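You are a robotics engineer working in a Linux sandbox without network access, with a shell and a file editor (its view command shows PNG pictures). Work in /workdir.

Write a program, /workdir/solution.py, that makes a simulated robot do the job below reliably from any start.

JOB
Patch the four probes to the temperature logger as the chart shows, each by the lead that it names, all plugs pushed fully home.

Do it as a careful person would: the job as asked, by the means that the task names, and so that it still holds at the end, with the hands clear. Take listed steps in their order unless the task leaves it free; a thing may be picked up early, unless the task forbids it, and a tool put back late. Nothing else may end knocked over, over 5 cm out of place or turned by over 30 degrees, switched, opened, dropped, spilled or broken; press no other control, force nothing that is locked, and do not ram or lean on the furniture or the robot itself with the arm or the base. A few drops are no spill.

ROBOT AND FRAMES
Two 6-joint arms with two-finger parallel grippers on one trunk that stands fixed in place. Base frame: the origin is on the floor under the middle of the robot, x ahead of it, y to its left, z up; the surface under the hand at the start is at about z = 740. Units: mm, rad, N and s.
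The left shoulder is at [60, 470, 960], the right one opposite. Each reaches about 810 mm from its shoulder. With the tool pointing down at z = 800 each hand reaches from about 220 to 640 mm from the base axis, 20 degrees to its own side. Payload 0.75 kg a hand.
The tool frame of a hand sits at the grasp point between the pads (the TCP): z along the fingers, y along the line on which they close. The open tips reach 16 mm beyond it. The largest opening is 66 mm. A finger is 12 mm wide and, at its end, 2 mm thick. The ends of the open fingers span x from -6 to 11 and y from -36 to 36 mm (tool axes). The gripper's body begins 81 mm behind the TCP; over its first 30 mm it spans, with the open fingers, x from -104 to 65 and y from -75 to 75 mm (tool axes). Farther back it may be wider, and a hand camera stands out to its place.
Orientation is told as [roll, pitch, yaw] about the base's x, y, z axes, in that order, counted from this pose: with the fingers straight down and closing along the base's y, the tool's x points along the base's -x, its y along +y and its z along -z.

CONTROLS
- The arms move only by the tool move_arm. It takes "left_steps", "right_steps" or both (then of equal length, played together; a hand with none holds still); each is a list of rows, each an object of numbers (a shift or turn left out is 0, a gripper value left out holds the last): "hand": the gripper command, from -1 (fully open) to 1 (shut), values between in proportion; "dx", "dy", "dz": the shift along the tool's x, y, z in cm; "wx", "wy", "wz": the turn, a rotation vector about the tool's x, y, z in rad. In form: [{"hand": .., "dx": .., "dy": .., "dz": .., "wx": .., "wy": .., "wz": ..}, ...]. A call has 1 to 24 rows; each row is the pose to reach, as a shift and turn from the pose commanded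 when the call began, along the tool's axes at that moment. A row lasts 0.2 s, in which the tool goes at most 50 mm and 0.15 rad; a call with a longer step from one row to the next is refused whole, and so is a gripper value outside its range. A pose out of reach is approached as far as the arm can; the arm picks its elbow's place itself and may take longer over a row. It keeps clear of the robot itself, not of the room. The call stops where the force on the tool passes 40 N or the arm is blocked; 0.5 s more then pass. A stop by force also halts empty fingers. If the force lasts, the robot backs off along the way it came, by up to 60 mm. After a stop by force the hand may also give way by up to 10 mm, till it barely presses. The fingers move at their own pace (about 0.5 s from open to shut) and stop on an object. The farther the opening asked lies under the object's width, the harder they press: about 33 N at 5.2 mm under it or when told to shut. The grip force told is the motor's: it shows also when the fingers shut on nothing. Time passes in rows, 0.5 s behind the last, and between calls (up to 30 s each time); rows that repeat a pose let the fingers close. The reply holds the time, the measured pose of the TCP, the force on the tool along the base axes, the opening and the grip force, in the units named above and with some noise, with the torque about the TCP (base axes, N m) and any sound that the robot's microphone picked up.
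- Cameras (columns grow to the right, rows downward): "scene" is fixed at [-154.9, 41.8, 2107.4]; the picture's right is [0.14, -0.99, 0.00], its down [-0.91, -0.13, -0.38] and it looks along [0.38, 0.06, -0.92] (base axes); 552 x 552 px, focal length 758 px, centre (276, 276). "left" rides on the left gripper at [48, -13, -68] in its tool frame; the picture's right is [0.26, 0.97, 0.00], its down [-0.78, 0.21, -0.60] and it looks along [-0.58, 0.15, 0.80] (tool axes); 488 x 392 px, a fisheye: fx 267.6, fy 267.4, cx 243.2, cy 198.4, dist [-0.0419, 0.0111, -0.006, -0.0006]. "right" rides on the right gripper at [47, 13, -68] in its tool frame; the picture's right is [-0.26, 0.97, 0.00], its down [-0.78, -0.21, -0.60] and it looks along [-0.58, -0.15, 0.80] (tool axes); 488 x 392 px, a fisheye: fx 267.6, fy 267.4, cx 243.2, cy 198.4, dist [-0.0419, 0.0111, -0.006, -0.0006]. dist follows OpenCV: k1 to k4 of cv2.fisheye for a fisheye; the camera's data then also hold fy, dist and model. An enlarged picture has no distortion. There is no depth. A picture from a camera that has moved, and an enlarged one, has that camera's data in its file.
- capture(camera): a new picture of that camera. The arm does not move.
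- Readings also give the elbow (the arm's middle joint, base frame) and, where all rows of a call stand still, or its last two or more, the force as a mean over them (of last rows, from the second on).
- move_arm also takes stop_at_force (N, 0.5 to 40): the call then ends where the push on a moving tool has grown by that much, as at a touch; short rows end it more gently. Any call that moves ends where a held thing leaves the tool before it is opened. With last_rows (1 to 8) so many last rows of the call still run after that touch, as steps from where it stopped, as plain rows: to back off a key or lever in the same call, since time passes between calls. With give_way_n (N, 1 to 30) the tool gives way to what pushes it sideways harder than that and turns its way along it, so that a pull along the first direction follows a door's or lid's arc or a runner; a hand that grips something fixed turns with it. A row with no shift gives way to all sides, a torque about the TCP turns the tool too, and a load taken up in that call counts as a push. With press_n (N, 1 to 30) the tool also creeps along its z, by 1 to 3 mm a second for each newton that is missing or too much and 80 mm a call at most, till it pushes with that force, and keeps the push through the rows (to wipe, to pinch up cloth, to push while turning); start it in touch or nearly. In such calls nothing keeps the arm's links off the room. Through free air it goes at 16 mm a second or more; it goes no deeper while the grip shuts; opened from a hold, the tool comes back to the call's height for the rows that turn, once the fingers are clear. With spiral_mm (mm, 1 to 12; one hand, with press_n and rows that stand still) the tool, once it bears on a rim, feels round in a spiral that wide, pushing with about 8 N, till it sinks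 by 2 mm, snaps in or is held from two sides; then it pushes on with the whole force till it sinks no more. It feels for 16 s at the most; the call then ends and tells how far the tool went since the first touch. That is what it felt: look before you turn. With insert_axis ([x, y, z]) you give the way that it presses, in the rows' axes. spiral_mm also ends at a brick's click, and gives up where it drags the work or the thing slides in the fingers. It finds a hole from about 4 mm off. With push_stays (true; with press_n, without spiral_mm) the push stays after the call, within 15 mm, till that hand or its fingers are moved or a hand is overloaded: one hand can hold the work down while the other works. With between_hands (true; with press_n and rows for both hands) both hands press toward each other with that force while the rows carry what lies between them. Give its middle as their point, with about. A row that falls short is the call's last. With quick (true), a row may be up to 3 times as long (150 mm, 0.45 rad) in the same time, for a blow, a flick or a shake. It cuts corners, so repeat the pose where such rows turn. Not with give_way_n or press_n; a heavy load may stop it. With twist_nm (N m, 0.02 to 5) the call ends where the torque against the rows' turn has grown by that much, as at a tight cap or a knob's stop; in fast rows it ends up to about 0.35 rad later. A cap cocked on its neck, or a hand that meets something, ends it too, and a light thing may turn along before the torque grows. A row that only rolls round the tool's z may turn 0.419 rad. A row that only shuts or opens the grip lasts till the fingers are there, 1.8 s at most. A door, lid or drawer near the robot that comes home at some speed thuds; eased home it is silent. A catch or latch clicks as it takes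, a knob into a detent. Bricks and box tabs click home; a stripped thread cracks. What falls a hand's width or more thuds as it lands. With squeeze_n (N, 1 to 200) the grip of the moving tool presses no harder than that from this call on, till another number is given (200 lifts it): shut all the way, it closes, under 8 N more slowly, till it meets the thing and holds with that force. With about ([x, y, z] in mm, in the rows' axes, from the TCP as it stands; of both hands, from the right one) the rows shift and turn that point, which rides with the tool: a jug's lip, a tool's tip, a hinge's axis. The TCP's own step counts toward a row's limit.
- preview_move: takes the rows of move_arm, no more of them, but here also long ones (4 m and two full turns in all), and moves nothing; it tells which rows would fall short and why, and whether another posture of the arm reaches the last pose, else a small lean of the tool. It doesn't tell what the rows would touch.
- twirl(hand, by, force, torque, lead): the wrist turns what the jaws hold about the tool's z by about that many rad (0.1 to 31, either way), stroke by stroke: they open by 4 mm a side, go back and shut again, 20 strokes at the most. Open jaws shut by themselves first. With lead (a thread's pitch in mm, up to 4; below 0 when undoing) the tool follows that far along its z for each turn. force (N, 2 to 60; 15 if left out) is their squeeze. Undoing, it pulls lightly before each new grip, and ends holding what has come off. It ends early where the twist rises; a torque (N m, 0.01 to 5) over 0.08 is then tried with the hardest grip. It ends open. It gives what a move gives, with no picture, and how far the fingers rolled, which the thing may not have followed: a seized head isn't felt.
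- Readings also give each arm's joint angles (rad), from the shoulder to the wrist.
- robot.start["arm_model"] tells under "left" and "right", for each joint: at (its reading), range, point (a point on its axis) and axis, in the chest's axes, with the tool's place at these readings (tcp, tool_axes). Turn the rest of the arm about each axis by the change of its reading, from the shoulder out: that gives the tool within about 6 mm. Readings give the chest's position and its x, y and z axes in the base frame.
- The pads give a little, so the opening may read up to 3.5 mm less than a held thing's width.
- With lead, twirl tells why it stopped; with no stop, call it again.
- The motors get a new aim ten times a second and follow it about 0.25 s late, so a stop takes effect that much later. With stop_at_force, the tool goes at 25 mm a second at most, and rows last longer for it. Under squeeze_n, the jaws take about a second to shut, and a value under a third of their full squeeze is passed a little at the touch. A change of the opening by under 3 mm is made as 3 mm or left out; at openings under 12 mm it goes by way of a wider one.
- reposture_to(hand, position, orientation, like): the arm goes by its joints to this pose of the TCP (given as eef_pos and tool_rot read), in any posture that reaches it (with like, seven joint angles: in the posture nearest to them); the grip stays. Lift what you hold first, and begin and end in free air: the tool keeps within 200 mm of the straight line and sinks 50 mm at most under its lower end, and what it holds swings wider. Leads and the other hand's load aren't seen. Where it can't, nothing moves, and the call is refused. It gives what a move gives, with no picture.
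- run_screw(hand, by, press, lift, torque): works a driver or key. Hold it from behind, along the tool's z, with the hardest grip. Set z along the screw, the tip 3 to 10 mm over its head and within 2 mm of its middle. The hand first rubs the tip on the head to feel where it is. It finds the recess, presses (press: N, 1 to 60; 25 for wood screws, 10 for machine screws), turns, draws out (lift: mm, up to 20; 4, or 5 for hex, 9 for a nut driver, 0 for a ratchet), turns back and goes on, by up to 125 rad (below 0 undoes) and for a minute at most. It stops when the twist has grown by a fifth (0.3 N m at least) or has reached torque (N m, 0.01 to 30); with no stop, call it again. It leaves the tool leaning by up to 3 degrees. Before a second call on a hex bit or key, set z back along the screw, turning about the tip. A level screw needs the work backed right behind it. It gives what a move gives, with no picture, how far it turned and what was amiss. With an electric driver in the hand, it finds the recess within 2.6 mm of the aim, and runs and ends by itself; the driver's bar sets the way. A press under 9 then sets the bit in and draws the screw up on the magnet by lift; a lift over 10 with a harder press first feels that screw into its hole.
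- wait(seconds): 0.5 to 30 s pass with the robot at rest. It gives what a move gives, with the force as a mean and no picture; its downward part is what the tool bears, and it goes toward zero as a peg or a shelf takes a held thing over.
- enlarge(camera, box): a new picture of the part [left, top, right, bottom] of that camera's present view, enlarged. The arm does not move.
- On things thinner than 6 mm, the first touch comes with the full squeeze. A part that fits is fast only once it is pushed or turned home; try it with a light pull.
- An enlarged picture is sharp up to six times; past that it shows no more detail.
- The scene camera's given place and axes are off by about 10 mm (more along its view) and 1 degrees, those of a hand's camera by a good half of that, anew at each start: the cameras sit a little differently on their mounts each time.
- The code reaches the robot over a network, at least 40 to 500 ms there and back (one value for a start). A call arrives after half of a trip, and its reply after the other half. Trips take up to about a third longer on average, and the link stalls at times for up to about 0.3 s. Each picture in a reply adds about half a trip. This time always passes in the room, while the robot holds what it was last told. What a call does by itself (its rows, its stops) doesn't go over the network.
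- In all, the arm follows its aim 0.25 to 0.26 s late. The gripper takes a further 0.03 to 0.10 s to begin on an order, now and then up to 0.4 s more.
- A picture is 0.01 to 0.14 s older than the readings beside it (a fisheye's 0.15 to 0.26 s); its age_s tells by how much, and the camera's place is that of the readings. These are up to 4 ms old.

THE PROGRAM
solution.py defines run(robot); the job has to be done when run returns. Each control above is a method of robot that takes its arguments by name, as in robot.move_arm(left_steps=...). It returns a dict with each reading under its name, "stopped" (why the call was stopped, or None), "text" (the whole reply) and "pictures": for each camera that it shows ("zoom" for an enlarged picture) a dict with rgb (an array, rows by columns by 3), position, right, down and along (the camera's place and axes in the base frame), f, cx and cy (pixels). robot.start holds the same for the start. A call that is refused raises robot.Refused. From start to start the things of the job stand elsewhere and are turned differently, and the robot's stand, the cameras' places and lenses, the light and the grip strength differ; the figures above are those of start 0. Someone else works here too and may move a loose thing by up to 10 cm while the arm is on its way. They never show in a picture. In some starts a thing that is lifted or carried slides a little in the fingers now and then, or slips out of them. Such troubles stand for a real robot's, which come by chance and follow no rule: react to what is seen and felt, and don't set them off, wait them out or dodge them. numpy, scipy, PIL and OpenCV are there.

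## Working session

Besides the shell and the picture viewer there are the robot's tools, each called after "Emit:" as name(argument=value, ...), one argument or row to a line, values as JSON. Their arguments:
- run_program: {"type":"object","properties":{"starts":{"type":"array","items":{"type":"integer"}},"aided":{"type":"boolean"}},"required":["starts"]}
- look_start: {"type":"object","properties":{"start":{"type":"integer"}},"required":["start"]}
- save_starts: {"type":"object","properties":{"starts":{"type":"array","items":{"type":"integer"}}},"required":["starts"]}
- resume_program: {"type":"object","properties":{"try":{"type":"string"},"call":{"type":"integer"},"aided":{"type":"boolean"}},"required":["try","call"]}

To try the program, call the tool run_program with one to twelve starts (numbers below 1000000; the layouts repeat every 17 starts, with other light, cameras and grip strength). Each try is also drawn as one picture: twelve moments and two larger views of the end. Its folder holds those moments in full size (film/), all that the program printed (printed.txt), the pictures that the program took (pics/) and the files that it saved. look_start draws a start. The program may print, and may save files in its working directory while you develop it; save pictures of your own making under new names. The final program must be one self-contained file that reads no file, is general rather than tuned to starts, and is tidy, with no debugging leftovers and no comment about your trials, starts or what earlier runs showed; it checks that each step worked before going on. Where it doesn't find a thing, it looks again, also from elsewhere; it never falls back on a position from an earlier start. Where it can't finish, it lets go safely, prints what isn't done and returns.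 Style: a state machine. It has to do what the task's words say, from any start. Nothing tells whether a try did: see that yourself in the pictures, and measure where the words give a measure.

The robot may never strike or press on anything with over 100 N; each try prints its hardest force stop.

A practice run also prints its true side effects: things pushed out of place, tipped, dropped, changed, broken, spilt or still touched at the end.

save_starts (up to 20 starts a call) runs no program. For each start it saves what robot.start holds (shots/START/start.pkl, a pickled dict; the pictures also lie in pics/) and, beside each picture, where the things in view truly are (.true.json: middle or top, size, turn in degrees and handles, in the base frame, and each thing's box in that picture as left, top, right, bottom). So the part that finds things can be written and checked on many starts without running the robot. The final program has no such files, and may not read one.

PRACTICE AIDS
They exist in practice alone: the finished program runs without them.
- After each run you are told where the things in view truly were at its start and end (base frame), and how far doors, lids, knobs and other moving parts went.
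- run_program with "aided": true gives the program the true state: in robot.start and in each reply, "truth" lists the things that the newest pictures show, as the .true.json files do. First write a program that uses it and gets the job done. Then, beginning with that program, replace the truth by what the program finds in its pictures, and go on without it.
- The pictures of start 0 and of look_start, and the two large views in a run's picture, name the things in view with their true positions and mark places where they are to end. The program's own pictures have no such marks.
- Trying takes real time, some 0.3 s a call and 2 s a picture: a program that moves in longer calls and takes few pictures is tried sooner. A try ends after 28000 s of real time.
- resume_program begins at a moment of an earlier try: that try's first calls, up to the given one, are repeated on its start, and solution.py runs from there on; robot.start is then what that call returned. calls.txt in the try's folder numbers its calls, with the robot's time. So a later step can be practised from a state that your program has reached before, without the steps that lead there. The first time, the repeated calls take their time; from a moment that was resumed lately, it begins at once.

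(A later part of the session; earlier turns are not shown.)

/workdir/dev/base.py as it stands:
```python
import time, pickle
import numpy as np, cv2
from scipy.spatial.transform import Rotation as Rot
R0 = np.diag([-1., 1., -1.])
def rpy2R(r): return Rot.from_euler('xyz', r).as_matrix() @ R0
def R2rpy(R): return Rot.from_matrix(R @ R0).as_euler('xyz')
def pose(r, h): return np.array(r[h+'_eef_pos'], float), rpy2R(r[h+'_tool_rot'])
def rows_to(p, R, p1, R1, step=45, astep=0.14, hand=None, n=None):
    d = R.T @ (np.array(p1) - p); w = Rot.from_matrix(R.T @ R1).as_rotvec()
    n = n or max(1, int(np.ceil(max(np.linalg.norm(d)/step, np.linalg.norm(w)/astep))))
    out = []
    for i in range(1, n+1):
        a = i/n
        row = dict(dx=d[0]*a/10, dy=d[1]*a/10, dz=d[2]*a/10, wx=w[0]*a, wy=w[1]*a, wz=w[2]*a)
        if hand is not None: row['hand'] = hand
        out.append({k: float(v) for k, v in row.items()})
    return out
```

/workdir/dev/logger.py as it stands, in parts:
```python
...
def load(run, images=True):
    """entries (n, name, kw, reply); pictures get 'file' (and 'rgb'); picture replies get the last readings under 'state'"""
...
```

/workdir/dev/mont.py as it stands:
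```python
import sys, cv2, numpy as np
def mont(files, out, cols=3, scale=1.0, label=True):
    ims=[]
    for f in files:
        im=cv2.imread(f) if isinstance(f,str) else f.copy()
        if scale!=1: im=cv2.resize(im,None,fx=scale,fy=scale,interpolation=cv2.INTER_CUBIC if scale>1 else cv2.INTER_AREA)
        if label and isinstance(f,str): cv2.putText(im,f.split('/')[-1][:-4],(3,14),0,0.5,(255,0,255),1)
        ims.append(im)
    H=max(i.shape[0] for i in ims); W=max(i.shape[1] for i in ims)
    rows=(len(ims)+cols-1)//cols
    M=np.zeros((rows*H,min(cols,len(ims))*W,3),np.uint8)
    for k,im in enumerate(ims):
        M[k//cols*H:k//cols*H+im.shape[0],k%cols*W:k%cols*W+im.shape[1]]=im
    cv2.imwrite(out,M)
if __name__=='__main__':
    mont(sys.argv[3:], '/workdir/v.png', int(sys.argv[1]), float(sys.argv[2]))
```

Emit:
run_program(
  starts=[0,1,2,3,4,5,6,7,8],
  aided=true,
)

```text
start 0: the program ran to its end; ended at 23 s after 25 calls; force stops 0; side effects: none; picture: runs/005_start0/film.png
truly, at the start (base frame, mm): yellow lead middle [466.0, 97.0, 744.0]; yellow plug middle [449.0, 367.0, 747.0], turned -80.0 degrees; yellow plug middle [476.0, -172.0, 747.0], turned 49.0 degrees; red lead middle [267.0, 88.0, 743.0]; red plug middle [263.0, 357.0, 747.0], turned -158.0 degrees; red plug middle [272.0, -182.0, 747.0], turned -133.0 degrees; blue lead middle [453.0, 17.0, 743.0]; blue plug middle [475.0, 284.0, 747.0], turned -24.0 degrees; blue plug middle [432.0, -250.0, 747.0], turned -84.0 degrees; green lead middle [358.0, 237.0, 743.0]; green plug middle [396.0, 504.0, 747.0], turned -116.0 degrees; green plug middle [321.0, -30.0, 747.0], turned -84.0 degrees
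truly, at the end (base frame, mm): yellow lead middle [466.0, 97.0, 744.0]; yellow plug middle [449.0, 367.0, 747.0], turned -80.0 degrees; yellow plug middle [476.0, -172.0, 747.0], turned 49.0 degrees; red lead middle [267.0, 88.0, 743.0]; red plug middle [263.0, 357.0, 747.0], turned -158.0 degrees; red plug middle [272.0, -182.0, 747.0], turned -133.0 degrees; blue lead middle [453.0, 17.0, 743.0]; blue plug middle [475.0, 284.0, 747.0], turned -24.0 degrees; blue plug middle [432.0, -250.0, 747.0], turned -84.0 degrees; green lead middle [358.0, 237.0, 743.0]; green plug middle [396.0, 504.0, 747.0], turned -116.0 degrees; green plug middle [321.0, -30.0, 747.0], turned -84.0 degrees; patch chart middle [730.0, 271.0, 903.0], turned -83.0 degrees

start 1: the program ran to its end; ended at 24 s after 25 calls; force stops 0; side effects: none; picture: runs/005_start1/film.png
truly, at the start (base frame, mm): yellow lead middle [360.0, 15.0, 743.0]; yellow plug middle [412.0, 276.0, 747.0], turned -71.0 degrees; yellow plug middle [311.0, -246.0, 747.0], turned -82.0 degrees; red lead middle [251.0, -71.0, 743.0]; red plug middle [275.0, 197.0, 747.0], turned -165.0 degrees; red plug middle [226.0, -340.0, 747.0], turned -139.0 degrees; blue lead middle [344.0, 40.0, 744.0]; blue plug middle [320.0, 308.0, 747.0], turned -19.0 degrees; blue plug middle [384.0, -223.0, 747.0], turned 10.0 degrees; green lead middle [335.0, 180.0, 744.0]; green plug middle [292.0, 446.0, 747.0], turned 87.0 degrees; green plug middle [385.0, -86.0, 747.0], turned -119.0 degrees; patch chart middle [697.0, 23.0, 903.0], turned -83.0 degrees
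truly, at the end (base frame, mm): yellow lead middle [360.0, 15.0, 743.0]; yellow plug middle [412.0, 276.0, 747.0], turned -71.0 degrees; yellow plug middle [311.0, -246.0, 747.0], turned -82.0 degrees; red lead middle [251.0, -71.0, 743.0]; red plug middle [275.0, 197.0, 747.0], turned -165.0 degrees; red plug middle [226.0, -340.0, 747.0], turned -139.0 degrees; blue lead middle [344.0, 40.0, 744.0]; blue plug middle [320.0, 308.0, 747.0], turned -19.0 degrees; blue plug middle [384.0, -223.0, 747.0], turned 10.0 degrees; green lead middle [335.0, 180.0, 744.0]; green plug middle [292.0, 446.0, 747.0], turned 87.0 degrees; green plug middle [385.0, -86.0, 747.0], turned -119.0 degrees; patch chart middle [697.0, 23.0, 903.0], turned -83.0 degrees

start 2: the program ran to its end; ended at 26 s after 25 calls; force stops 0; side effects: none; picture: runs/005_start2/film.png
truly, at the start (base frame, mm): yellow lead middle [377.0, 152.0, 745.0]; yellow plug middle [405.0, 416.0, 747.0], turned -162.0 degrees; yellow plug middle [370.0, -110.0, 750.0], turned -15.0 degrees; red lead middle [260.0, -16.0, 743.0]; red plug middle [227.0, 252.0, 747.0], turned -152.0 degrees; red plug middle [293.0, -283.0, 747.0], turned -127.0 degrees; blue lead middle [395.0, -35.0, 743.0]; blue plug middle [458.0, 226.0, 747.0], turned -81.0 degrees; blue plug middle [331.0, -296.0, 747.0], turned -65.0 degrees; green lead middle [375.0, 153.0, 744.0]; green plug middle [331.0, 419.0, 747.0], turned 74.0 degrees; green plug middle [419.0, -114.0, 747.0], turned -121.0 degrees
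truly, at the end (base frame, mm): yellow lead middle [377.0, 152.0, 745.0]; yellow plug middle [405.0, 416.0, 747.0], turned -162.0 degrees; yellow plug middle [370.0, -110.0, 750.0], turned -15.0 degrees; red lead middle [260.0, -16.0, 743.0]; red plug middle [227.0, 252.0, 747.0], turned -152.0 degrees; red plug middle [293.0, -283.0, 747.0], turned -127.0 degrees; blue lead middle [395.0, -35.0, 743.0]; blue plug middle [458.0, 226.0, 747.0], turned -81.0 degrees; blue plug middle [331.0, -296.0, 747.0], turned -65.0 degrees; green lead middle [375.0, 153.0, 744.0]; green plug middle [331.0, 419.0, 747.0], turned 74.0 degrees; green plug middle [419.0, -114.0, 747.0], turned -121.0 degrees; patch chart middle [756.0, 220.0, 903.0], turned -85.0 degrees

start 3: the program ran to its end; ended at 32 s after 25 calls; force stops 0; side effects: none; picture: runs/005_start3/film.png
truly, at the start (base frame, mm): yellow lead middle [344.0, -22.0, 743.0]; yellow plug middle [349.0, 248.0, 747.0], turned -31.0 degrees; yellow plug middle [339.0, -291.0, 747.0], turned -38.0 degrees; red lead middle [302.0, 128.0, 743.0]; red plug middle [344.0, 395.0, 747.0], turned 19.0 degrees; red plug middle [260.0, -138.0, 747.0], turned -99.0 degrees; blue lead middle [406.0, 62.0, 743.0]; blue plug middle [391.0, 331.0, 747.0], turned -23.0 degrees; blue plug middle [422.0, -207.0, 747.0], turned -113.0 degrees; green lead middle [251.0, -11.0, 743.0]; green plug middle [226.0, 258.0, 747.0], turned -159.0 degrees; green plug middle [276.0, -279.0, 747.0], turned 25.0 degrees
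truly, at the end (base frame, mm): yellow lead middle [344.0, -22.0, 743.0]; yellow plug middle [349.0, 248.0, 747.0], turned -31.0 degrees; yellow plug middle [339.0, -291.0, 747.0], turned -38.0 degrees; red lead middle [302.0, 128.0, 743.0]; red plug middle [344.0, 395.0, 747.0], turned 19.0 degrees; red plug middle [260.0, -138.0, 747.0], turned -99.0 degrees; blue lead middle [406.0, 62.0, 743.0]; blue plug middle [391.0, 331.0, 747.0], turned -23.0 degrees; blue plug middle [422.0, -207.0, 747.0], turned -113.0 degrees; green lead middle [251.0, -11.0, 743.0]; green plug middle [226.0, 258.0, 747.0], turned -159.0 degrees; green plug middle [276.0, -279.0, 747.0], turned 25.0 degrees; patch chart middle [729.0, 61.0, 903.0], turned -87.0 degrees

start 4: the program ran to its end; ended at 29 s after 25 calls; force stops 0; side effects: none; picture: runs/005_start4/film.png
truly, at the start (base frame, mm): yellow lead middle [451.0, 21.0, 743.0]; yellow plug middle [448.0, 291.0, 747.0], turned -30.0 degrees; yellow plug middle [454.0, -249.0, 747.0], turned -36.0 degrees; red lead middle [305.0, -62.0, 743.0]; red plug middle [328.0, 206.0, 747.0], turned -164.0 degrees; red plug middle [281.0, -331.0, 747.0], turned -139.0 degrees; blue lead middle [411.0, 88.0, 743.0]; blue plug middle [404.0, 358.0, 747.0], turned -25.0 degrees; blue plug middle [417.0, -182.0, 747.0], turned -115.0 degrees; green lead middle [288.0, 27.0, 743.0]; green plug middle [297.0, 297.0, 747.0], turned -110.0 degrees; green plug middle [278.0, -242.0, 747.0], turned -78.0 degrees
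truly, at the end (base frame, mm): yellow lead middle [451.0, 21.0, 743.0]; yellow plug middle [448.0, 291.0, 747.0], turned -30.0 degrees; yellow plug middle [454.0, -249.0, 747.0], turned -36.0 degrees; red lead middle [305.0, -62.0, 743.0]; red plug middle [328.0, 206.0, 747.0], turned -164.0 degrees; red plug middle [281.0, -331.0, 747.0], turned -139.0 degrees; blue lead middle [411.0, 88.0, 743.0]; blue plug middle [404.0, 358.0, 747.0], turned -25.0 degrees; blue plug middle [417.0, -182.0, 747.0], turned -115.0 degrees; green lead middle [288.0, 27.0, 743.0]; green plug middle [297.0, 297.0, 747.0], turned -110.0 degrees; green plug middle [278.0, -242.0, 747.0], turned -78.0 degrees; patch chart middle [752.0, 39.0, 903.0], turned -86.0 degrees

start 5: the program ran to its end; ended at 22 s after 25 calls; force stops 0; side effects: none; picture: runs/005_start5/film.png
truly, at the start (base frame, mm): yellow lead middle [411.0, 170.0, 743.0]; yellow plug middle [342.0, 432.0, 747.0], turned -44.0 degrees; yellow plug middle [468.0, -92.0, 747.0], turned -30.0 degrees; red lead middle [268.0, 173.0, 743.0]; red plug middle [252.0, 442.0, 747.0], turned -156.0 degrees; red plug middle [285.0, -97.0, 747.0], turned -130.0 degrees; blue lead middle [410.0, 115.0, 744.0]; blue plug middle [418.0, 380.0, 747.0], turned -110.0 degrees; blue plug middle [388.0, -151.0, 747.0], turned 174.0 degrees; green lead middle [386.0, 55.0, 744.0]; green plug middle [353.0, 322.0, 747.0], turned 14.0 degrees; green plug middle [418.0, -211.0, 747.0], turned -106.0 degrees; patch chart middle [720.0, 179.0, 903.0], turned -85.0 degrees
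truly, at the end (base frame, mm): yellow lead middle [411.0, 170.0, 743.0]; yellow plug middle [342.0, 432.0, 747.0], turned -44.0 degrees; yellow plug middle [468.0, -92.0, 747.0], turned -30.0 degrees; red lead middle [268.0, 173.0, 743.0]; red plug middle [252.0, 442.0, 747.0], turned -156.0 degrees; red plug middle [285.0, -97.0, 747.0], turned -130.0 degrees; blue lead middle [410.0, 115.0, 744.0]; blue plug middle [418.0, 380.0, 747.0], turned -110.0 degrees; blue plug middle [388.0, -151.0, 747.0], turned 174.0 degrees; green lead middle [386.0, 55.0, 744.0]; green plug middle [353.0, 322.0, 747.0], turned 14.0 degrees; green plug middle [418.0, -211.0, 747.0], turned -106.0 degrees; patch chart middle [720.0, 179.0, 903.0], turned -85.0 degrees

start 6: the program ran to its end; ended at 23 s after 25 calls; force stops 0; side effects: none; picture: runs/005_start6/film.png
truly, at the start (base frame, mm): yellow lead middle [513.0, 185.0, 743.0]; yellow plug middle [527.0, 454.0, 747.0], turned -33.0 degrees; yellow plug middle [498.0, -84.0, 747.0], turned -40.0 degrees; red lead middle [361.0, 181.0, 743.0]; red plug middle [413.0, 446.0, 747.0], turned 180.0 degrees; red plug middle [309.0, -84.0, 747.0], turned -14.0 degrees; blue lead middle [374.0, 78.0, 743.0]; blue plug middle [371.0, 347.0, 747.0], turned -90.0 degrees; blue plug middle [377.0, -192.0, 747.0], turned 28.0 degrees; green lead middle [270.0, 25.0, 743.0]; green plug middle [272.0, 295.0, 747.0], turned -109.0 degrees; green plug middle [267.0, -245.0, 747.0], turned -77.0 degrees
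truly, at the end (base frame, mm): yellow lead middle [513.0, 185.0, 743.0]; yellow plug middle [527.0, 454.0, 747.0], turned -33.0 degrees; yellow plug middle [498.0, -84.0, 747.0], turned -40.0 degrees; red lead middle [361.0, 181.0, 743.0]; red plug middle [413.0, 446.0, 747.0], turned 180.0 degrees; red plug middle [309.0, -84.0, 747.0], turned -14.0 degrees; blue lead middle [374.0, 78.0, 743.0]; blue plug middle [371.0, 347.0, 747.0], turned -90.0 degrees; blue plug middle [377.0, -192.0, 747.0], turned 28.0 degrees; green lead middle [270.0, 25.0, 743.0]; green plug middle [272.0, 295.0, 747.0], turned -109.0 degrees; green plug middle [267.0, -245.0, 747.0], turned -77.0 degrees; patch chart middle [802.0, 273.0, 903.0], turned -84.0 degrees

start 7: the program ran to its end; ended at 24 s after 25 calls; force stops 0; side effects: none; picture: runs/005_start7/film.png
truly, at the start (base frame, mm): yellow lead middle [350.0, 39.0, 744.0]; yellow plug middle [358.0, 308.0, 747.0], turned 45.0 degrees; yellow plug middle [347.0, -230.0, 747.0], turned -92.0 degrees; red lead middle [345.0, -55.0, 744.0]; red plug middle [396.0, 205.0, 747.0], turned 75.0 degrees; red plug middle [327.0, -323.0, 747.0], turned -68.0 degrees; blue lead middle [501.0, 30.0, 743.0]; blue plug middle [500.0, 299.0, 747.0], turned -26.0 degrees; blue plug middle [501.0, -240.0, 747.0], turned -116.0 degrees; green lead middle [412.0, -16.0, 743.0]; green plug middle [429.0, 254.0, 747.0], turned -129.0 degrees; green plug middle [394.0, -285.0, 747.0], turned -116.0 degrees
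truly, at the end (base frame, mm): yellow lead middle [350.0, 39.0, 744.0]; yellow plug middle [358.0, 308.0, 747.0], turned 45.0 degrees; yellow plug middle [347.0, -230.0, 747.0], turned -92.0 degrees; red lead middle [345.0, -55.0, 744.0]; red plug middle [396.0, 205.0, 747.0], turned 75.0 degrees; red plug middle [327.0, -323.0, 747.0], turned -68.0 degrees; blue lead middle [501.0, 30.0, 743.0]; blue plug middle [500.0, 299.0, 747.0], turned -26.0 degrees; blue plug middle [501.0, -240.0, 747.0], turned -116.0 degrees; green lead middle [412.0, -16.0, 743.0]; green plug middle [429.0, 254.0, 747.0], turned -129.0 degrees; green plug middle [394.0, -285.0, 747.0], turned -116.0 degrees

start 8: the program ran to its end; ended at 26 s after 25 calls; force stops 0; side effects: none; picture: runs/005_start8/film.png
truly, at the start (base frame, mm): yellow lead middle [394.0, 99.0, 744.0]; yellow plug middle [399.0, 367.0, 747.0], turned -165.0 degrees; yellow plug middle [397.0, -167.0, 749.0], turned 6.0 degrees; red lead middle [225.0, -38.0, 743.0]; red plug middle [227.0, 232.0, 747.0], turned -160.0 degrees; red plug middle [222.0, -308.0, 747.0], turned -134.0 degrees; blue lead middle [383.0, -23.0, 744.0]; blue plug middle [367.0, 246.0, 747.0], turned 11.0 degrees; blue plug middle [403.0, -293.0, 747.0], turned -89.0 degrees; green lead middle [300.0, -58.0, 743.0]; green plug middle [275.0, 211.0, 747.0], turned -103.0 degrees; green plug middle [325.0, -326.0, 747.0], turned -71.0 degrees
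truly, at the end (base frame, mm): yellow lead middle [394.0, 99.0, 744.0]; yellow plug middle [399.0, 367.0, 747.0], turned -165.0 degrees; yellow plug middle [397.0, -167.0, 749.0], turned 6.0 degrees; red lead middle [225.0, -38.0, 743.0]; red plug middle [227.0, 232.0, 747.0], turned -160.0 degrees; red plug middle [222.0, -308.0, 747.0], turned -134.0 degrees; blue lead middle [383.0, -23.0, 744.0]; blue plug middle [367.0, 246.0, 747.0], turned 11.0 degrees; blue plug middle [403.0, -293.0, 747.0], turned -89.0 degrees; green lead middle [300.0, -58.0, 743.0]; green plug middle [275.0, 211.0, 747.0], turned -103.0 degrees; green plug middle [325.0, -326.0, 747.0], turned -71.0 degrees; patch chart middle [705.0, 80.0, 903.0], turned -88.0 degrees
```

Emit:
run_program(
  starts=[9,10,11,12,13,14,15,16],
  aided=true,
)

```text
start 9: the program ran to its end; ended at 27 s after 25 calls; force stops 0; side effects: none; picture: runs/006_start9/film.png
truly, at the start (base frame, mm): yellow lead middle [428.0, -108.0, 744.0]; yellow plug middle [480.0, 149.0, 747.0], turned -132.0 degrees; yellow plug middle [370.0, -364.0, 747.0], turned -93.0 degrees; red lead middle [387.0, -106.0, 744.0]; red plug middle [375.0, 154.0, 747.0], turned -115.0 degrees; red plug middle [419.0, -366.0, 747.0], turned -7.0 degrees; blue lead middle [447.0, -11.0, 743.0]; blue plug middle [435.0, 259.0, 747.0], turned -31.0 degrees; blue plug middle [464.0, -280.0, 747.0], turned -44.0 degrees; green lead middle [317.0, 7.0, 743.0]; green plug middle [290.0, 276.0, 747.0], turned -114.0 degrees; green plug middle [344.0, -261.0, 747.0], turned -96.0 degrees
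truly, at the end (base frame, mm): yellow lead middle [428.0, -108.0, 744.0]; yellow plug middle [480.0, 149.0, 747.0], turned -132.0 degrees; yellow plug middle [370.0, -364.0, 747.0], turned -93.0 degrees; red lead middle [387.0, -106.0, 744.0]; red plug middle [375.0, 154.0, 747.0], turned -115.0 degrees; red plug middle [419.0, -366.0, 747.0], turned -7.0 degrees; blue lead middle [447.0, -11.0, 743.0]; blue plug middle [435.0, 259.0, 747.0], turned -31.0 degrees; blue plug middle [464.0, -280.0, 747.0], turned -44.0 degrees; green lead middle [317.0, 7.0, 743.0]; green plug middle [290.0, 276.0, 747.0], turned -114.0 degrees; green plug middle [344.0, -261.0, 747.0], turned -96.0 degrees

start 10: the program ran to its end; ended at 22 s after 25 calls; force stops 0; side effects: none; picture: runs/006_start10/film.png
truly, at the start (base frame, mm): yellow lead middle [356.0, 132.0, 744.0]; yellow plug middle [392.0, 398.0, 747.0], turned 66.0 degrees; yellow plug middle [264.0, -119.0, 747.0], turned -80.0 degrees; red lead middle [349.0, -81.0, 743.0]; red plug middle [331.0, 185.0, 747.0], turned -78.0 degrees; red plug middle [355.0, -348.0, 747.0], turned -162.0 degrees; blue lead middle [321.0, -17.0, 743.0]; blue plug middle [272.0, 248.0, 747.0], turned -55.0 degrees; blue plug middle [372.0, -282.0, 747.0], turned -79.0 degrees; green lead middle [233.0, -80.0, 743.0]; green plug middle [219.0, 190.0, 747.0], turned -104.0 degrees; green plug middle [247.0, -349.0, 747.0], turned -71.0 degrees; patch chart middle [715.0, 128.0, 903.0], turned -85.0 degrees
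truly, at the end (base frame, mm): yellow lead middle [356.0, 132.0, 744.0]; yellow plug middle [392.0, 398.0, 747.0], turned 66.0 degrees; yellow plug middle [264.0, -119.0, 747.0], turned -80.0 degrees; red lead middle [349.0, -81.0, 743.0]; red plug middle [331.0, 185.0, 747.0], turned -78.0 degrees; red plug middle [355.0, -348.0, 747.0], turned -162.0 degrees; blue lead middle [321.0, -17.0, 743.0]; blue plug middle [272.0, 248.0, 747.0], turned -55.0 degrees; blue plug middle [372.0, -282.0, 747.0], turned -79.0 degrees; green lead middle [233.0, -80.0, 743.0]; green plug middle [219.0, 190.0, 747.0], turned -104.0 degrees; green plug middle [247.0, -349.0, 747.0], turned -71.0 degrees; patch chart middle [715.0, 128.0, 903.0], turned -85.0 degrees

start 11: the program ran to its end; ended at 36 s after 25 calls; force stops 0; side effects: none; picture: runs/006_start11/film.png
truly, at the start (base frame, mm): yellow lead middle [400.0, 233.0, 743.0]; yellow plug middle [404.0, 502.0, 747.0], turned -7.0 degrees; yellow plug middle [395.0, -37.0, 747.0], turned 18.0 degrees; red lead middle [211.0, 91.0, 743.0]; red plug middle [212.0, 360.0, 747.0], turned -160.0 degrees; red plug middle [209.0, -179.0, 747.0], turned -134.0 degrees; blue lead middle [305.0, -50.0, 744.0]; blue plug middle [383.0, 209.0, 749.0], turned -24.0 degrees; blue plug middle [251.0, -315.0, 747.0], turned 153.0 degrees; green lead middle [351.0, 147.0, 743.0]; green plug middle [381.0, 414.0, 747.0], turned 6.0 degrees; green plug middle [326.0, -122.0, 747.0], turned -119.0 degrees; patch chart middle [674.0, 124.0, 903.0], turned -85.0 degrees
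truly, at the end (base frame, mm): yellow lead middle [400.0, 233.0, 743.0]; yellow plug middle [404.0, 502.0, 747.0], turned -7.0 degrees; yellow plug middle [395.0, -37.0, 747.0], turned 18.0 degrees; red lead middle [211.0, 91.0, 743.0]; red plug middle [212.0, 360.0, 747.0], turned -160.0 degrees; red plug middle [209.0, -179.0, 747.0], turned -134.0 degrees; blue lead middle [305.0, -50.0, 744.0]; blue plug middle [383.0, 209.0, 749.0], turned -24.0 degrees; blue plug middle [251.0, -315.0, 747.0], turned 153.0 degrees; green lead middle [351.0, 147.0, 743.0]; green plug middle [381.0, 414.0, 747.0], turned 6.0 degrees; green plug middle [326.0, -122.0, 747.0], turned -119.0 degrees; patch chart middle [674.0, 124.0, 903.0], turned -85.0 degrees

start 12: the program ran to its end; ended at 22 s after 25 calls; force stops 0; side effects: none; picture: runs/006_start12/film.png
truly, at the start (base frame, mm): yellow lead middle [413.0, 72.0, 743.0]; yellow plug middle [407.0, 341.0, 747.0], turned -87.0 degrees; yellow plug middle [418.0, -197.0, 747.0], turned 7.0 degrees; red lead middle [372.0, -35.0, 744.0]; red plug middle [365.0, 233.0, 747.0], turned -31.0 degrees; red plug middle [383.0, -304.0, 747.0], turned -127.0 degrees; blue lead middle [493.0, 102.0, 743.0]; blue plug middle [531.0, 369.0, 747.0], turned -34.0 degrees; blue plug middle [455.0, -165.0, 747.0], turned -124.0 degrees; green lead middle [404.0, 142.0, 743.0]; green plug middle [458.0, 406.0, 747.0], turned 83.0 degrees; green plug middle [348.0, -122.0, 747.0], turned 39.0 degrees
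truly, at the end (base frame, mm): yellow lead middle [413.0, 72.0, 743.0]; yellow plug middle [407.0, 341.0, 747.0], turned -87.0 degrees; yellow plug middle [418.0, -197.0, 747.0], turned 7.0 degrees; red lead middle [372.0, -35.0, 744.0]; red plug middle [365.0, 233.0, 747.0], turned -31.0 degrees; red plug middle [383.0, -304.0, 747.0], turned -127.0 degrees; blue lead middle [493.0, 102.0, 743.0]; blue plug middle [531.0, 369.0, 747.0], turned -34.0 degrees; blue plug middle [455.0, -165.0, 747.0], turned -124.0 degrees; green lead middle [404.0, 142.0, 743.0]; green plug middle [458.0, 406.0, 747.0], turned 83.0 degrees; green plug middle [348.0, -122.0, 747.0], turned 39.0 degrees

start 13: the program ran to its end; ended at 23 s after 25 calls; force stops 0; side effects: none; picture: runs/006_start13/film.png
truly, at the start (base frame, mm): yellow lead middle [510.0, 249.0, 744.0]; yellow plug middle [566.0, 514.0, 747.0], turned 155.0 degrees; yellow plug middle [433.0, -10.0, 747.0], turned -107.0 degrees; red lead middle [357.0, 141.0, 743.0]; red plug middle [351.0, 410.0, 747.0], turned -158.0 degrees; red plug middle [364.0, -129.0, 747.0], turned -132.0 degrees; blue lead middle [417.0, 48.0, 743.0]; blue plug middle [438.0, 317.0, 747.0], turned -18.0 degrees; blue plug middle [397.0, -221.0, 747.0], turned -134.0 degrees; green lead middle [460.0, 117.0, 743.0]; green plug middle [480.0, 386.0, 747.0], turned -119.0 degrees; green plug middle [439.0, -152.0, 747.0], turned 71.0 degrees
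truly, at the end (base frame, mm): yellow lead middle [510.0, 249.0, 744.0]; yellow plug middle [566.0, 514.0, 747.0], turned 155.0 degrees; yellow plug middle [433.0, -10.0, 747.0], turned -107.0 degrees; red lead middle [357.0, 141.0, 743.0]; red plug middle [351.0, 410.0, 747.0], turned -158.0 degrees; red plug middle [364.0, -129.0, 747.0], turned -132.0 degrees; blue lead middle [417.0, 48.0, 743.0]; blue plug middle [438.0, 317.0, 747.0], turned -18.0 degrees; blue plug middle [397.0, -221.0, 747.0], turned -134.0 degrees; green lead middle [460.0, 117.0, 743.0]; green plug middle [480.0, 386.0, 747.0], turned -119.0 degrees; green plug middle [439.0, -152.0, 747.0], turned 71.0 degrees

start 14: the program ran to its end; ended at 26 s after 25 calls; force stops 0; side effects: none; picture: runs/006_start14/film.png
truly, at the start (base frame, mm): yellow lead middle [361.0, 58.0, 743.0]; yellow plug middle [369.0, 328.0, 747.0], turned -32.0 degrees; yellow plug middle [353.0, -212.0, 747.0], turned -39.0 degrees; red lead middle [238.0, -107.0, 743.0]; red plug middle [252.0, 162.0, 747.0], turned -142.0 degrees; red plug middle [224.0, -376.0, 747.0], turned -144.0 degrees; blue lead middle [447.0, -31.0, 743.0]; blue plug middle [442.0, 239.0, 747.0], turned -25.0 degrees; blue plug middle [452.0, -301.0, 747.0], turned -115.0 degrees; green lead middle [283.0, 59.0, 743.0]; green plug middle [262.0, 328.0, 747.0], turned 179.0 degrees; green plug middle [303.0, -210.0, 747.0], turned -94.0 degrees; patch chart middle [730.0, 165.0, 903.0], turned -82.0 degrees
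truly, at the end (base frame, mm): yellow lead middle [361.0, 58.0, 743.0]; yellow plug middle [369.0, 328.0, 747.0], turned -32.0 degrees; yellow plug middle [353.0, -212.0, 747.0], turned -39.0 degrees; red lead middle [238.0, -107.0, 743.0]; red plug middle [252.0, 162.0, 747.0], turned -142.0 degrees; red plug middle [224.0, -376.0, 747.0], turned -144.0 degrees; blue lead middle [447.0, -31.0, 743.0]; blue plug middle [442.0, 239.0, 747.0], turned -25.0 degrees; blue plug middle [452.0, -301.0, 747.0], turned -115.0 degrees; green lead middle [283.0, 59.0, 743.0]; green plug middle [262.0, 328.0, 747.0], turned 179.0 degrees; green plug middle [303.0, -210.0, 747.0], turned -94.0 degrees; patch chart middle [730.0, 165.0, 903.0], turned -82.0 degrees

start 15: the program ran to its end; ended at 21 s after 25 calls; force stops 0; side effects: none; picture: runs/006_start15/film.png
truly, at the start (base frame, mm): yellow lead middle [401.0, 117.0, 743.0]; yellow plug middle [362.0, 384.0, 747.0], turned 1.0 degrees; yellow plug middle [440.0, -150.0, 747.0], turned 30.0 degrees; red lead middle [341.0, -120.0, 743.0]; red plug middle [296.0, 146.0, 747.0], turned 102.0 degrees; red plug middle [383.0, -385.0, 747.0], turned -84.0 degrees; blue lead middle [460.0, -32.0, 743.0]; blue plug middle [451.0, 238.0, 747.0], turned 63.0 degrees; blue plug middle [469.0, -301.0, 747.0], turned 129.0 degrees; green lead middle [347.0, -20.0, 743.0]; green plug middle [309.0, 240.0, 747.0], turned -121.0 degrees; green plug middle [353.0, -277.0, 747.0], turned -100.0 degrees
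truly, at the end (base frame, mm): yellow lead middle [401.0, 117.0, 743.0]; yellow plug middle [362.0, 384.0, 747.0], turned 1.0 degrees; yellow plug middle [440.0, -150.0, 747.0], turned 30.0 degrees; red lead middle [341.0, -120.0, 743.0]; red plug middle [296.0, 146.0, 747.0], turned 102.0 degrees; red plug middle [383.0, -385.0, 747.0], turned -84.0 degrees; blue lead middle [460.0, -32.0, 743.0]; blue plug middle [451.0, 238.0, 747.0], turned 63.0 degrees; blue plug middle [469.0, -301.0, 747.0], turned 129.0 degrees; green lead middle [347.0, -20.0, 743.0]; green plug middle [309.0, 240.0, 747.0], turned -121.0 degrees; green plug middle [353.0, -277.0, 747.0], turned -100.0 degrees; patch chart middle [730.0, 16.0, 903.0], turned -88.0 degrees

start 16: the program ran to its end; ended at 34 s after 25 calls; force stops 0; side effects: none; picture: runs/006_start16/film.png
truly, at the start (base frame, mm): yellow lead middle [460.0, 111.0, 743.0]; yellow plug middle [460.0, 377.0, 747.0], turned -59.0 degrees; yellow plug middle [471.0, -153.0, 747.0], turned -81.0 degrees; red lead middle [300.0, 51.0, 743.0]; red plug middle [232.0, 308.0, 747.0], turned -97.0 degrees; red plug middle [361.0, -207.0, 747.0], turned -91.0 degrees; blue lead middle [455.0, -31.0, 744.0]; blue plug middle [439.0, 235.0, 747.0], turned -57.0 degrees; blue plug middle [460.0, -298.0, 747.0], turned 112.0 degrees; green lead middle [286.0, 91.0, 744.0]; green plug middle [287.0, 362.0, 747.0], turned -59.0 degrees; green plug middle [289.0, -178.0, 747.0], turned -122.0 degrees
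truly, at the end (base frame, mm): yellow lead middle [460.0, 111.0, 743.0]; yellow plug middle [460.0, 377.0, 747.0], turned -59.0 degrees; yellow plug middle [471.0, -153.0, 747.0], turned -81.0 degrees; red lead middle [300.0, 51.0, 743.0]; red plug middle [232.0, 308.0, 747.0], turned -97.0 degrees; red plug middle [361.0, -207.0, 747.0], turned -91.0 degrees; blue lead middle [455.0, -31.0, 744.0]; blue plug middle [439.0, 235.0, 747.0], turned -57.0 degrees; blue plug middle [460.0, -298.0, 747.0], turned 112.0 degrees; green lead middle [286.0, 91.0, 744.0]; green plug middle [287.0, 362.0, 747.0], turned -59.0 degrees; green plug middle [289.0, -178.0, 747.0], turned -122.0 degrees; patch chart middle [743.0, 188.0, 903.0], turned -81.0 degrees
```

```bash
cd /workdir; ls runs; ls runs/005_start0/pics/*.png | xargs -n1 basename | tr '\n' ' '; python3 - <<'EOF'
import sys; sys.path.insert(0,'dev')
from mont import mont
import glob
fs=[sorted(glob.glob(f'runs/00[56]_start{i}/pics/*_scene.png'))[-1] for i in range(17)]
mont(fs,'v.png',6,0.6,label=False)
EOF
```

```text
002_start7
003_start0
004_start0
005_start0
005_start1
005_start2
005_start3
005_start4
005_start5
005_start6
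005_start7
005_start8
006_start10
006_start11
006_start12
006_start13
006_start14
006_start15
006_start16
006_start9
000_left.png 000_right.png 000_scene.png 002_left.png 003_zoom.png 005_zoom.png 009_right.png 010_zoom.png 012_zoom.png 015_scene.png 016_zoom.png 017_zoom.png 022_left.png 023_zoom.png 028_right.png 029_zoom.png 
```

View /workdir/v.png

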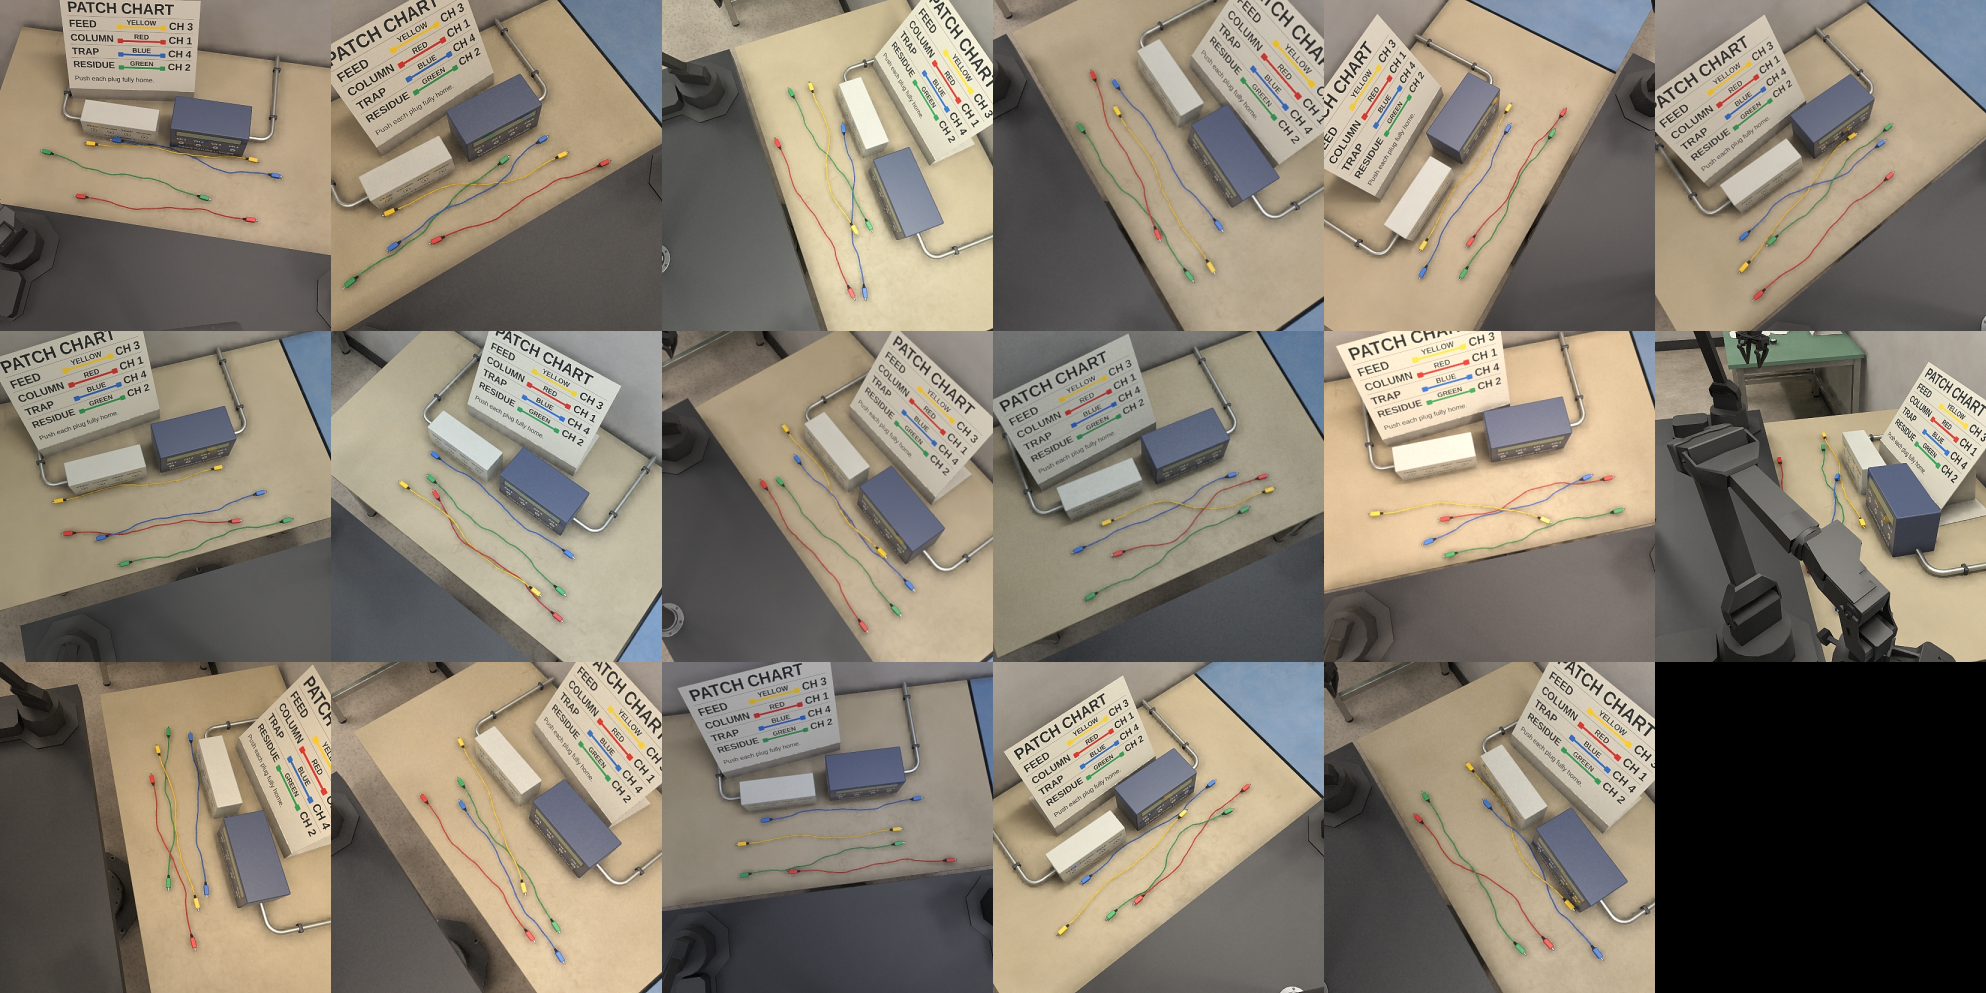

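```bash
cd /workdir; python3 - <<'EOF'
import sys; sys.path.insert(0,'dev')
from mont import mont
import glob
fs=[]
for i in (1,5,8,10,13,16):
    z=sorted(glob.glob(f'runs/00[56]_start{i}/pics/*_zoom.png'))
    fs+=z[-2:]
mont(fs,'v.png',4,0.9,label=False)
EOF
```

```text
(no output)
```

View /workdir/v.png

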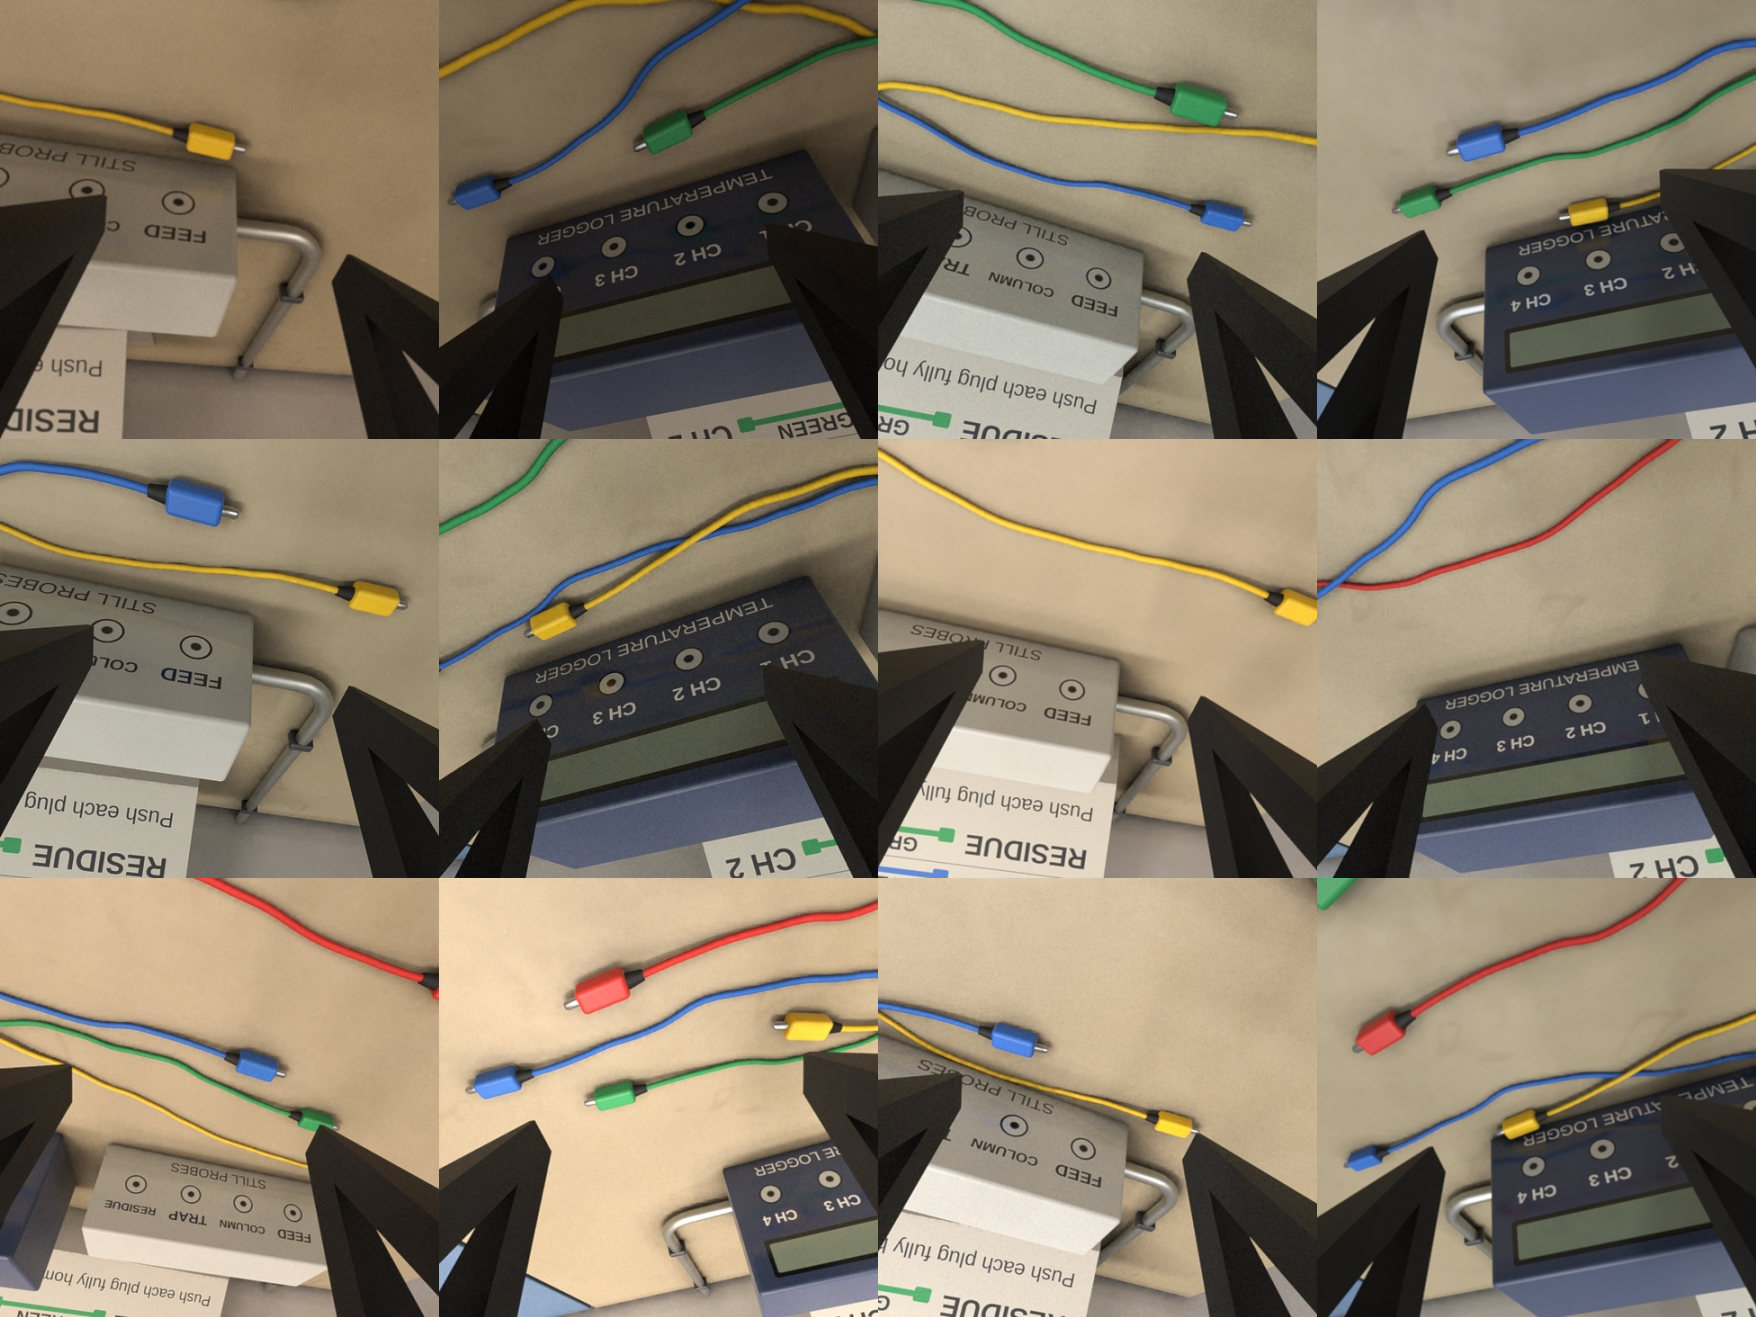

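```bash
cd /workdir; cat > dev/metro.py <<'EOF'
import sys, json; sys.path.insert(0,'/workdir/dev')
import numpy as np, cv2
from scipy.optimize import least_squares
from scipy.spatial.transform import Rotation as Rot
def cam(f): return {k:(np.array(v) if isinstance(v,list) else v) for k,v in json.load(open(f)).items()}
def proj(p,X,d=np.zeros(6)):
    R=Rot.from_rotvec(d[:3]).as_matrix()@np.stack([p['right'],p['down'],p['along']],1)
    c=(np.array(X,float)-p['position']-d[3:])@R
    return np.stack([p['cx']+p['f']*c[...,0]/c[...,2],p['cy']+p['f']*c[...,1]/c[...,2]],-1)
P='/workdir/runs/003_start0/pics/'
a,b,s=cam(P+'004_zoom.json'),cam(P+'005_zoom.json'),cam(P+'003_scene.json')
T=[t for t in json.load(open('/workdir/shots/0/pics/000_scene.true.json'))['things'] if 'plug' in t['name'] and 'box' in t]
# hand-picked corners (pixels in the two zooms)
pa={'tbl':(44,140),'tbr':(469,201),'tfr':(447,326),'tfl':(12,262),'bfl':(39,338),'bfr':(446,400),'s':[(91,315.5),(187,330),(283.5,344),(381,358)]}
pb={'tbl':(80,84),'tbr':(519,146),'tfr':(500,337),'tfl':(48,271),'bfl':(43,374),'bfr':(461,434),'s':[(110,354.5),(208,369),(306.5,384),(405.5,398)]}
def pts(q):
    x,y,yaw,W,D,H,p,h=q
    L={'tbl':(D,W/2,H),'tbr':(D,-W/2,H),'tfr':(0,-W/2,H),'tfl':(0,W/2,H),'bfl':(0,W/2,0),'bfr':(0,-W/2,0),'s':[(0,k*p,h) for k in (1.5,.5,-.5,-1.5)]}
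    R=Rot.from_euler('z',yaw).as_matrix()
    return {k:np.array(v)@R.T+[x,y,740] for k,v in L.items()}
def res(v):
    d=v[:6]; r=[d[:3]/0.02,d[3:]/10]
    for t in T:
        bx=t['box']; r.append((proj(s,t['centre'],d)-[(bx[0]+bx[2])/2,(bx[1]+bx[3])/2])/0.5)
    for c,pp,q in ((a,pa,v[6:14]),(b,pb,v[14:22])):
        M=pts(q)
        for k in pp: r.append(((proj(c,M[k],d)-pp[k])/(0.7 if k=='s' else 2)).ravel())
    return np.concatenate(r)
o=least_squares(res,[0]*6+[490,270,0,220,70,90,48,40]+[490,0,0,220,120,120,48,40])
np.set_printoptions(precision=3,suppress=True,linewidth=150)
print(o.x[:6],o.x[6:14],o.x[14:],np.sqrt(np.mean(o.fun**2)),sep='\n')
EOF
python3 dev/metro.py
```

```text
[-0.011 -0.005  0.011 -7.031 -6.126 13.423]
[484.716 275.691  -0.002 243.977  79.644  94.198  56.192  41.818]
[486.532 -15.109  -0.001 244.323 118.401 128.409  56.363  37.464]
0.3726806973156415
```

```bash
cd /workdir; cat > dev/fingers.py <<'EOF'
import sys, glob; sys.path.insert(0,'/workdir/dev')
import numpy as np, cv2, pickle
from logger import load
from base import *
from scipy.optimize import least_squares
from scipy.ndimage import map_coordinates
np.set_printoptions(precision=3,suppress=True,linewidth=170)
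def T(p,R): M=np.eye(4); M[:3,:3]=R; M[:3,3]=p; return M
obs=[]
for run in sorted(glob.glob('/workdir/runs/00[56]_start*')):
    L=load(run); k=0
    for n,name,kw,r in L:
        if name=='enlarge' and kw['camera']!='scene':
            k+=1
            if k>4: break
            h=kw['camera']; p=r['pictures']['zoom']; st=r['state']
            Tc=np.linalg.inv(T(*pose(st,h)))@T(p['position'],np.stack([p['right'],p['down'],p['along']],1))
            obs.append(dict(run=run,h=h,p=p,gap=st[h+'_finger_gap'],Tc=Tc))
for h in ('left','right'):
    A=np.array([o['Tc'] for o in obs if o['h']==h]); print(h,A.mean(0)[:3],A.std(0)[:3,3], sep='\n')
print([(o['gap'],o['p']['f'],o['p']['cx'],o['p']['cy']) for o in obs[:8]])
# silhouette polygon near the tips
def corners(o):
    g=cv2.GaussianBlur(o['p']['rgb'].astype(np.float32).max(2),(0,0),0.8)
    m=(g<70).astype(np.uint8); m=cv2.morphologyEx(m,cv2.MORPH_OPEN,np.ones((3,3),np.uint8))
    cs=sorted(cv2.findContours(m,cv2.RETR_EXTERNAL,cv2.CHAIN_APPROX_NONE)[0],key=cv2.contourArea)[-2:]
    cs=sorted(cs,key=lambda c:c[:,0,0].mean()); out=[]
    for c,s in zip(cs,(1,-1)):
        c=c[:,0].astype(float)
        rot=0.26*(1 if o['h']=='left' else -1)
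        ex=np.array([np.cos(rot),np.sin(rot)])*s; up=np.array([np.sin(rot),-np.cos(rot)])
        i=np.argmax(c@(up+0.6*ex))
        c=np.roll(c,-i,0)
        if s==-1: c=np.roll(c[::-1],1,0)
        out.append(np.roll(c,130,0)[:330])   # index 130 = tip
    return out
for o in obs: o['c']=corners(o); del o['p']['rgb']
pickle.dump(obs,open('/workdir/dev/fobs.pkl','wb'))
ims=[]
for o in obs[:8]:
    im=cv2.imread(o['p']['file'])
    for c in o['c']:
        for j,q in enumerate(c.astype(int)): im[q[1],q[0]]=(0,0,255) if j<130 else (0,255,0)
    ims.append(im)
from mont import mont; mont(ims,'/workdir/v.png',4,0.8)
EOF
python3 dev/fingers.py
```

```text
left
[[  0.255  -0.776  -0.577  47.829]
 [  0.967   0.205   0.152 -12.467]
 [  0.     -0.597   0.802 -67.193]]
[0.378 0.26  0.36 ]
right
[[ -0.255  -0.776  -0.577  47.555]
 [  0.967  -0.205  -0.152  12.37 ]
 [ -0.001  -0.596   0.803 -67.778]]
[0.822 0.716 0.267]
[(66.0, 376.3, 239.6, 320.7), (30.0, 376.3, 239.6, 320.7), (66.0, 376.3, 239.6, 320.7), (30.0, 376.3, 239.6, 320.7), (65.9, 376.3, 239.6, 320.7), (29.9, 376.3, 239.6, 320.7), (65.9, 376.3, 239.6, 320.7), (29.9, 376.3, 239.6, 320.7)]
```

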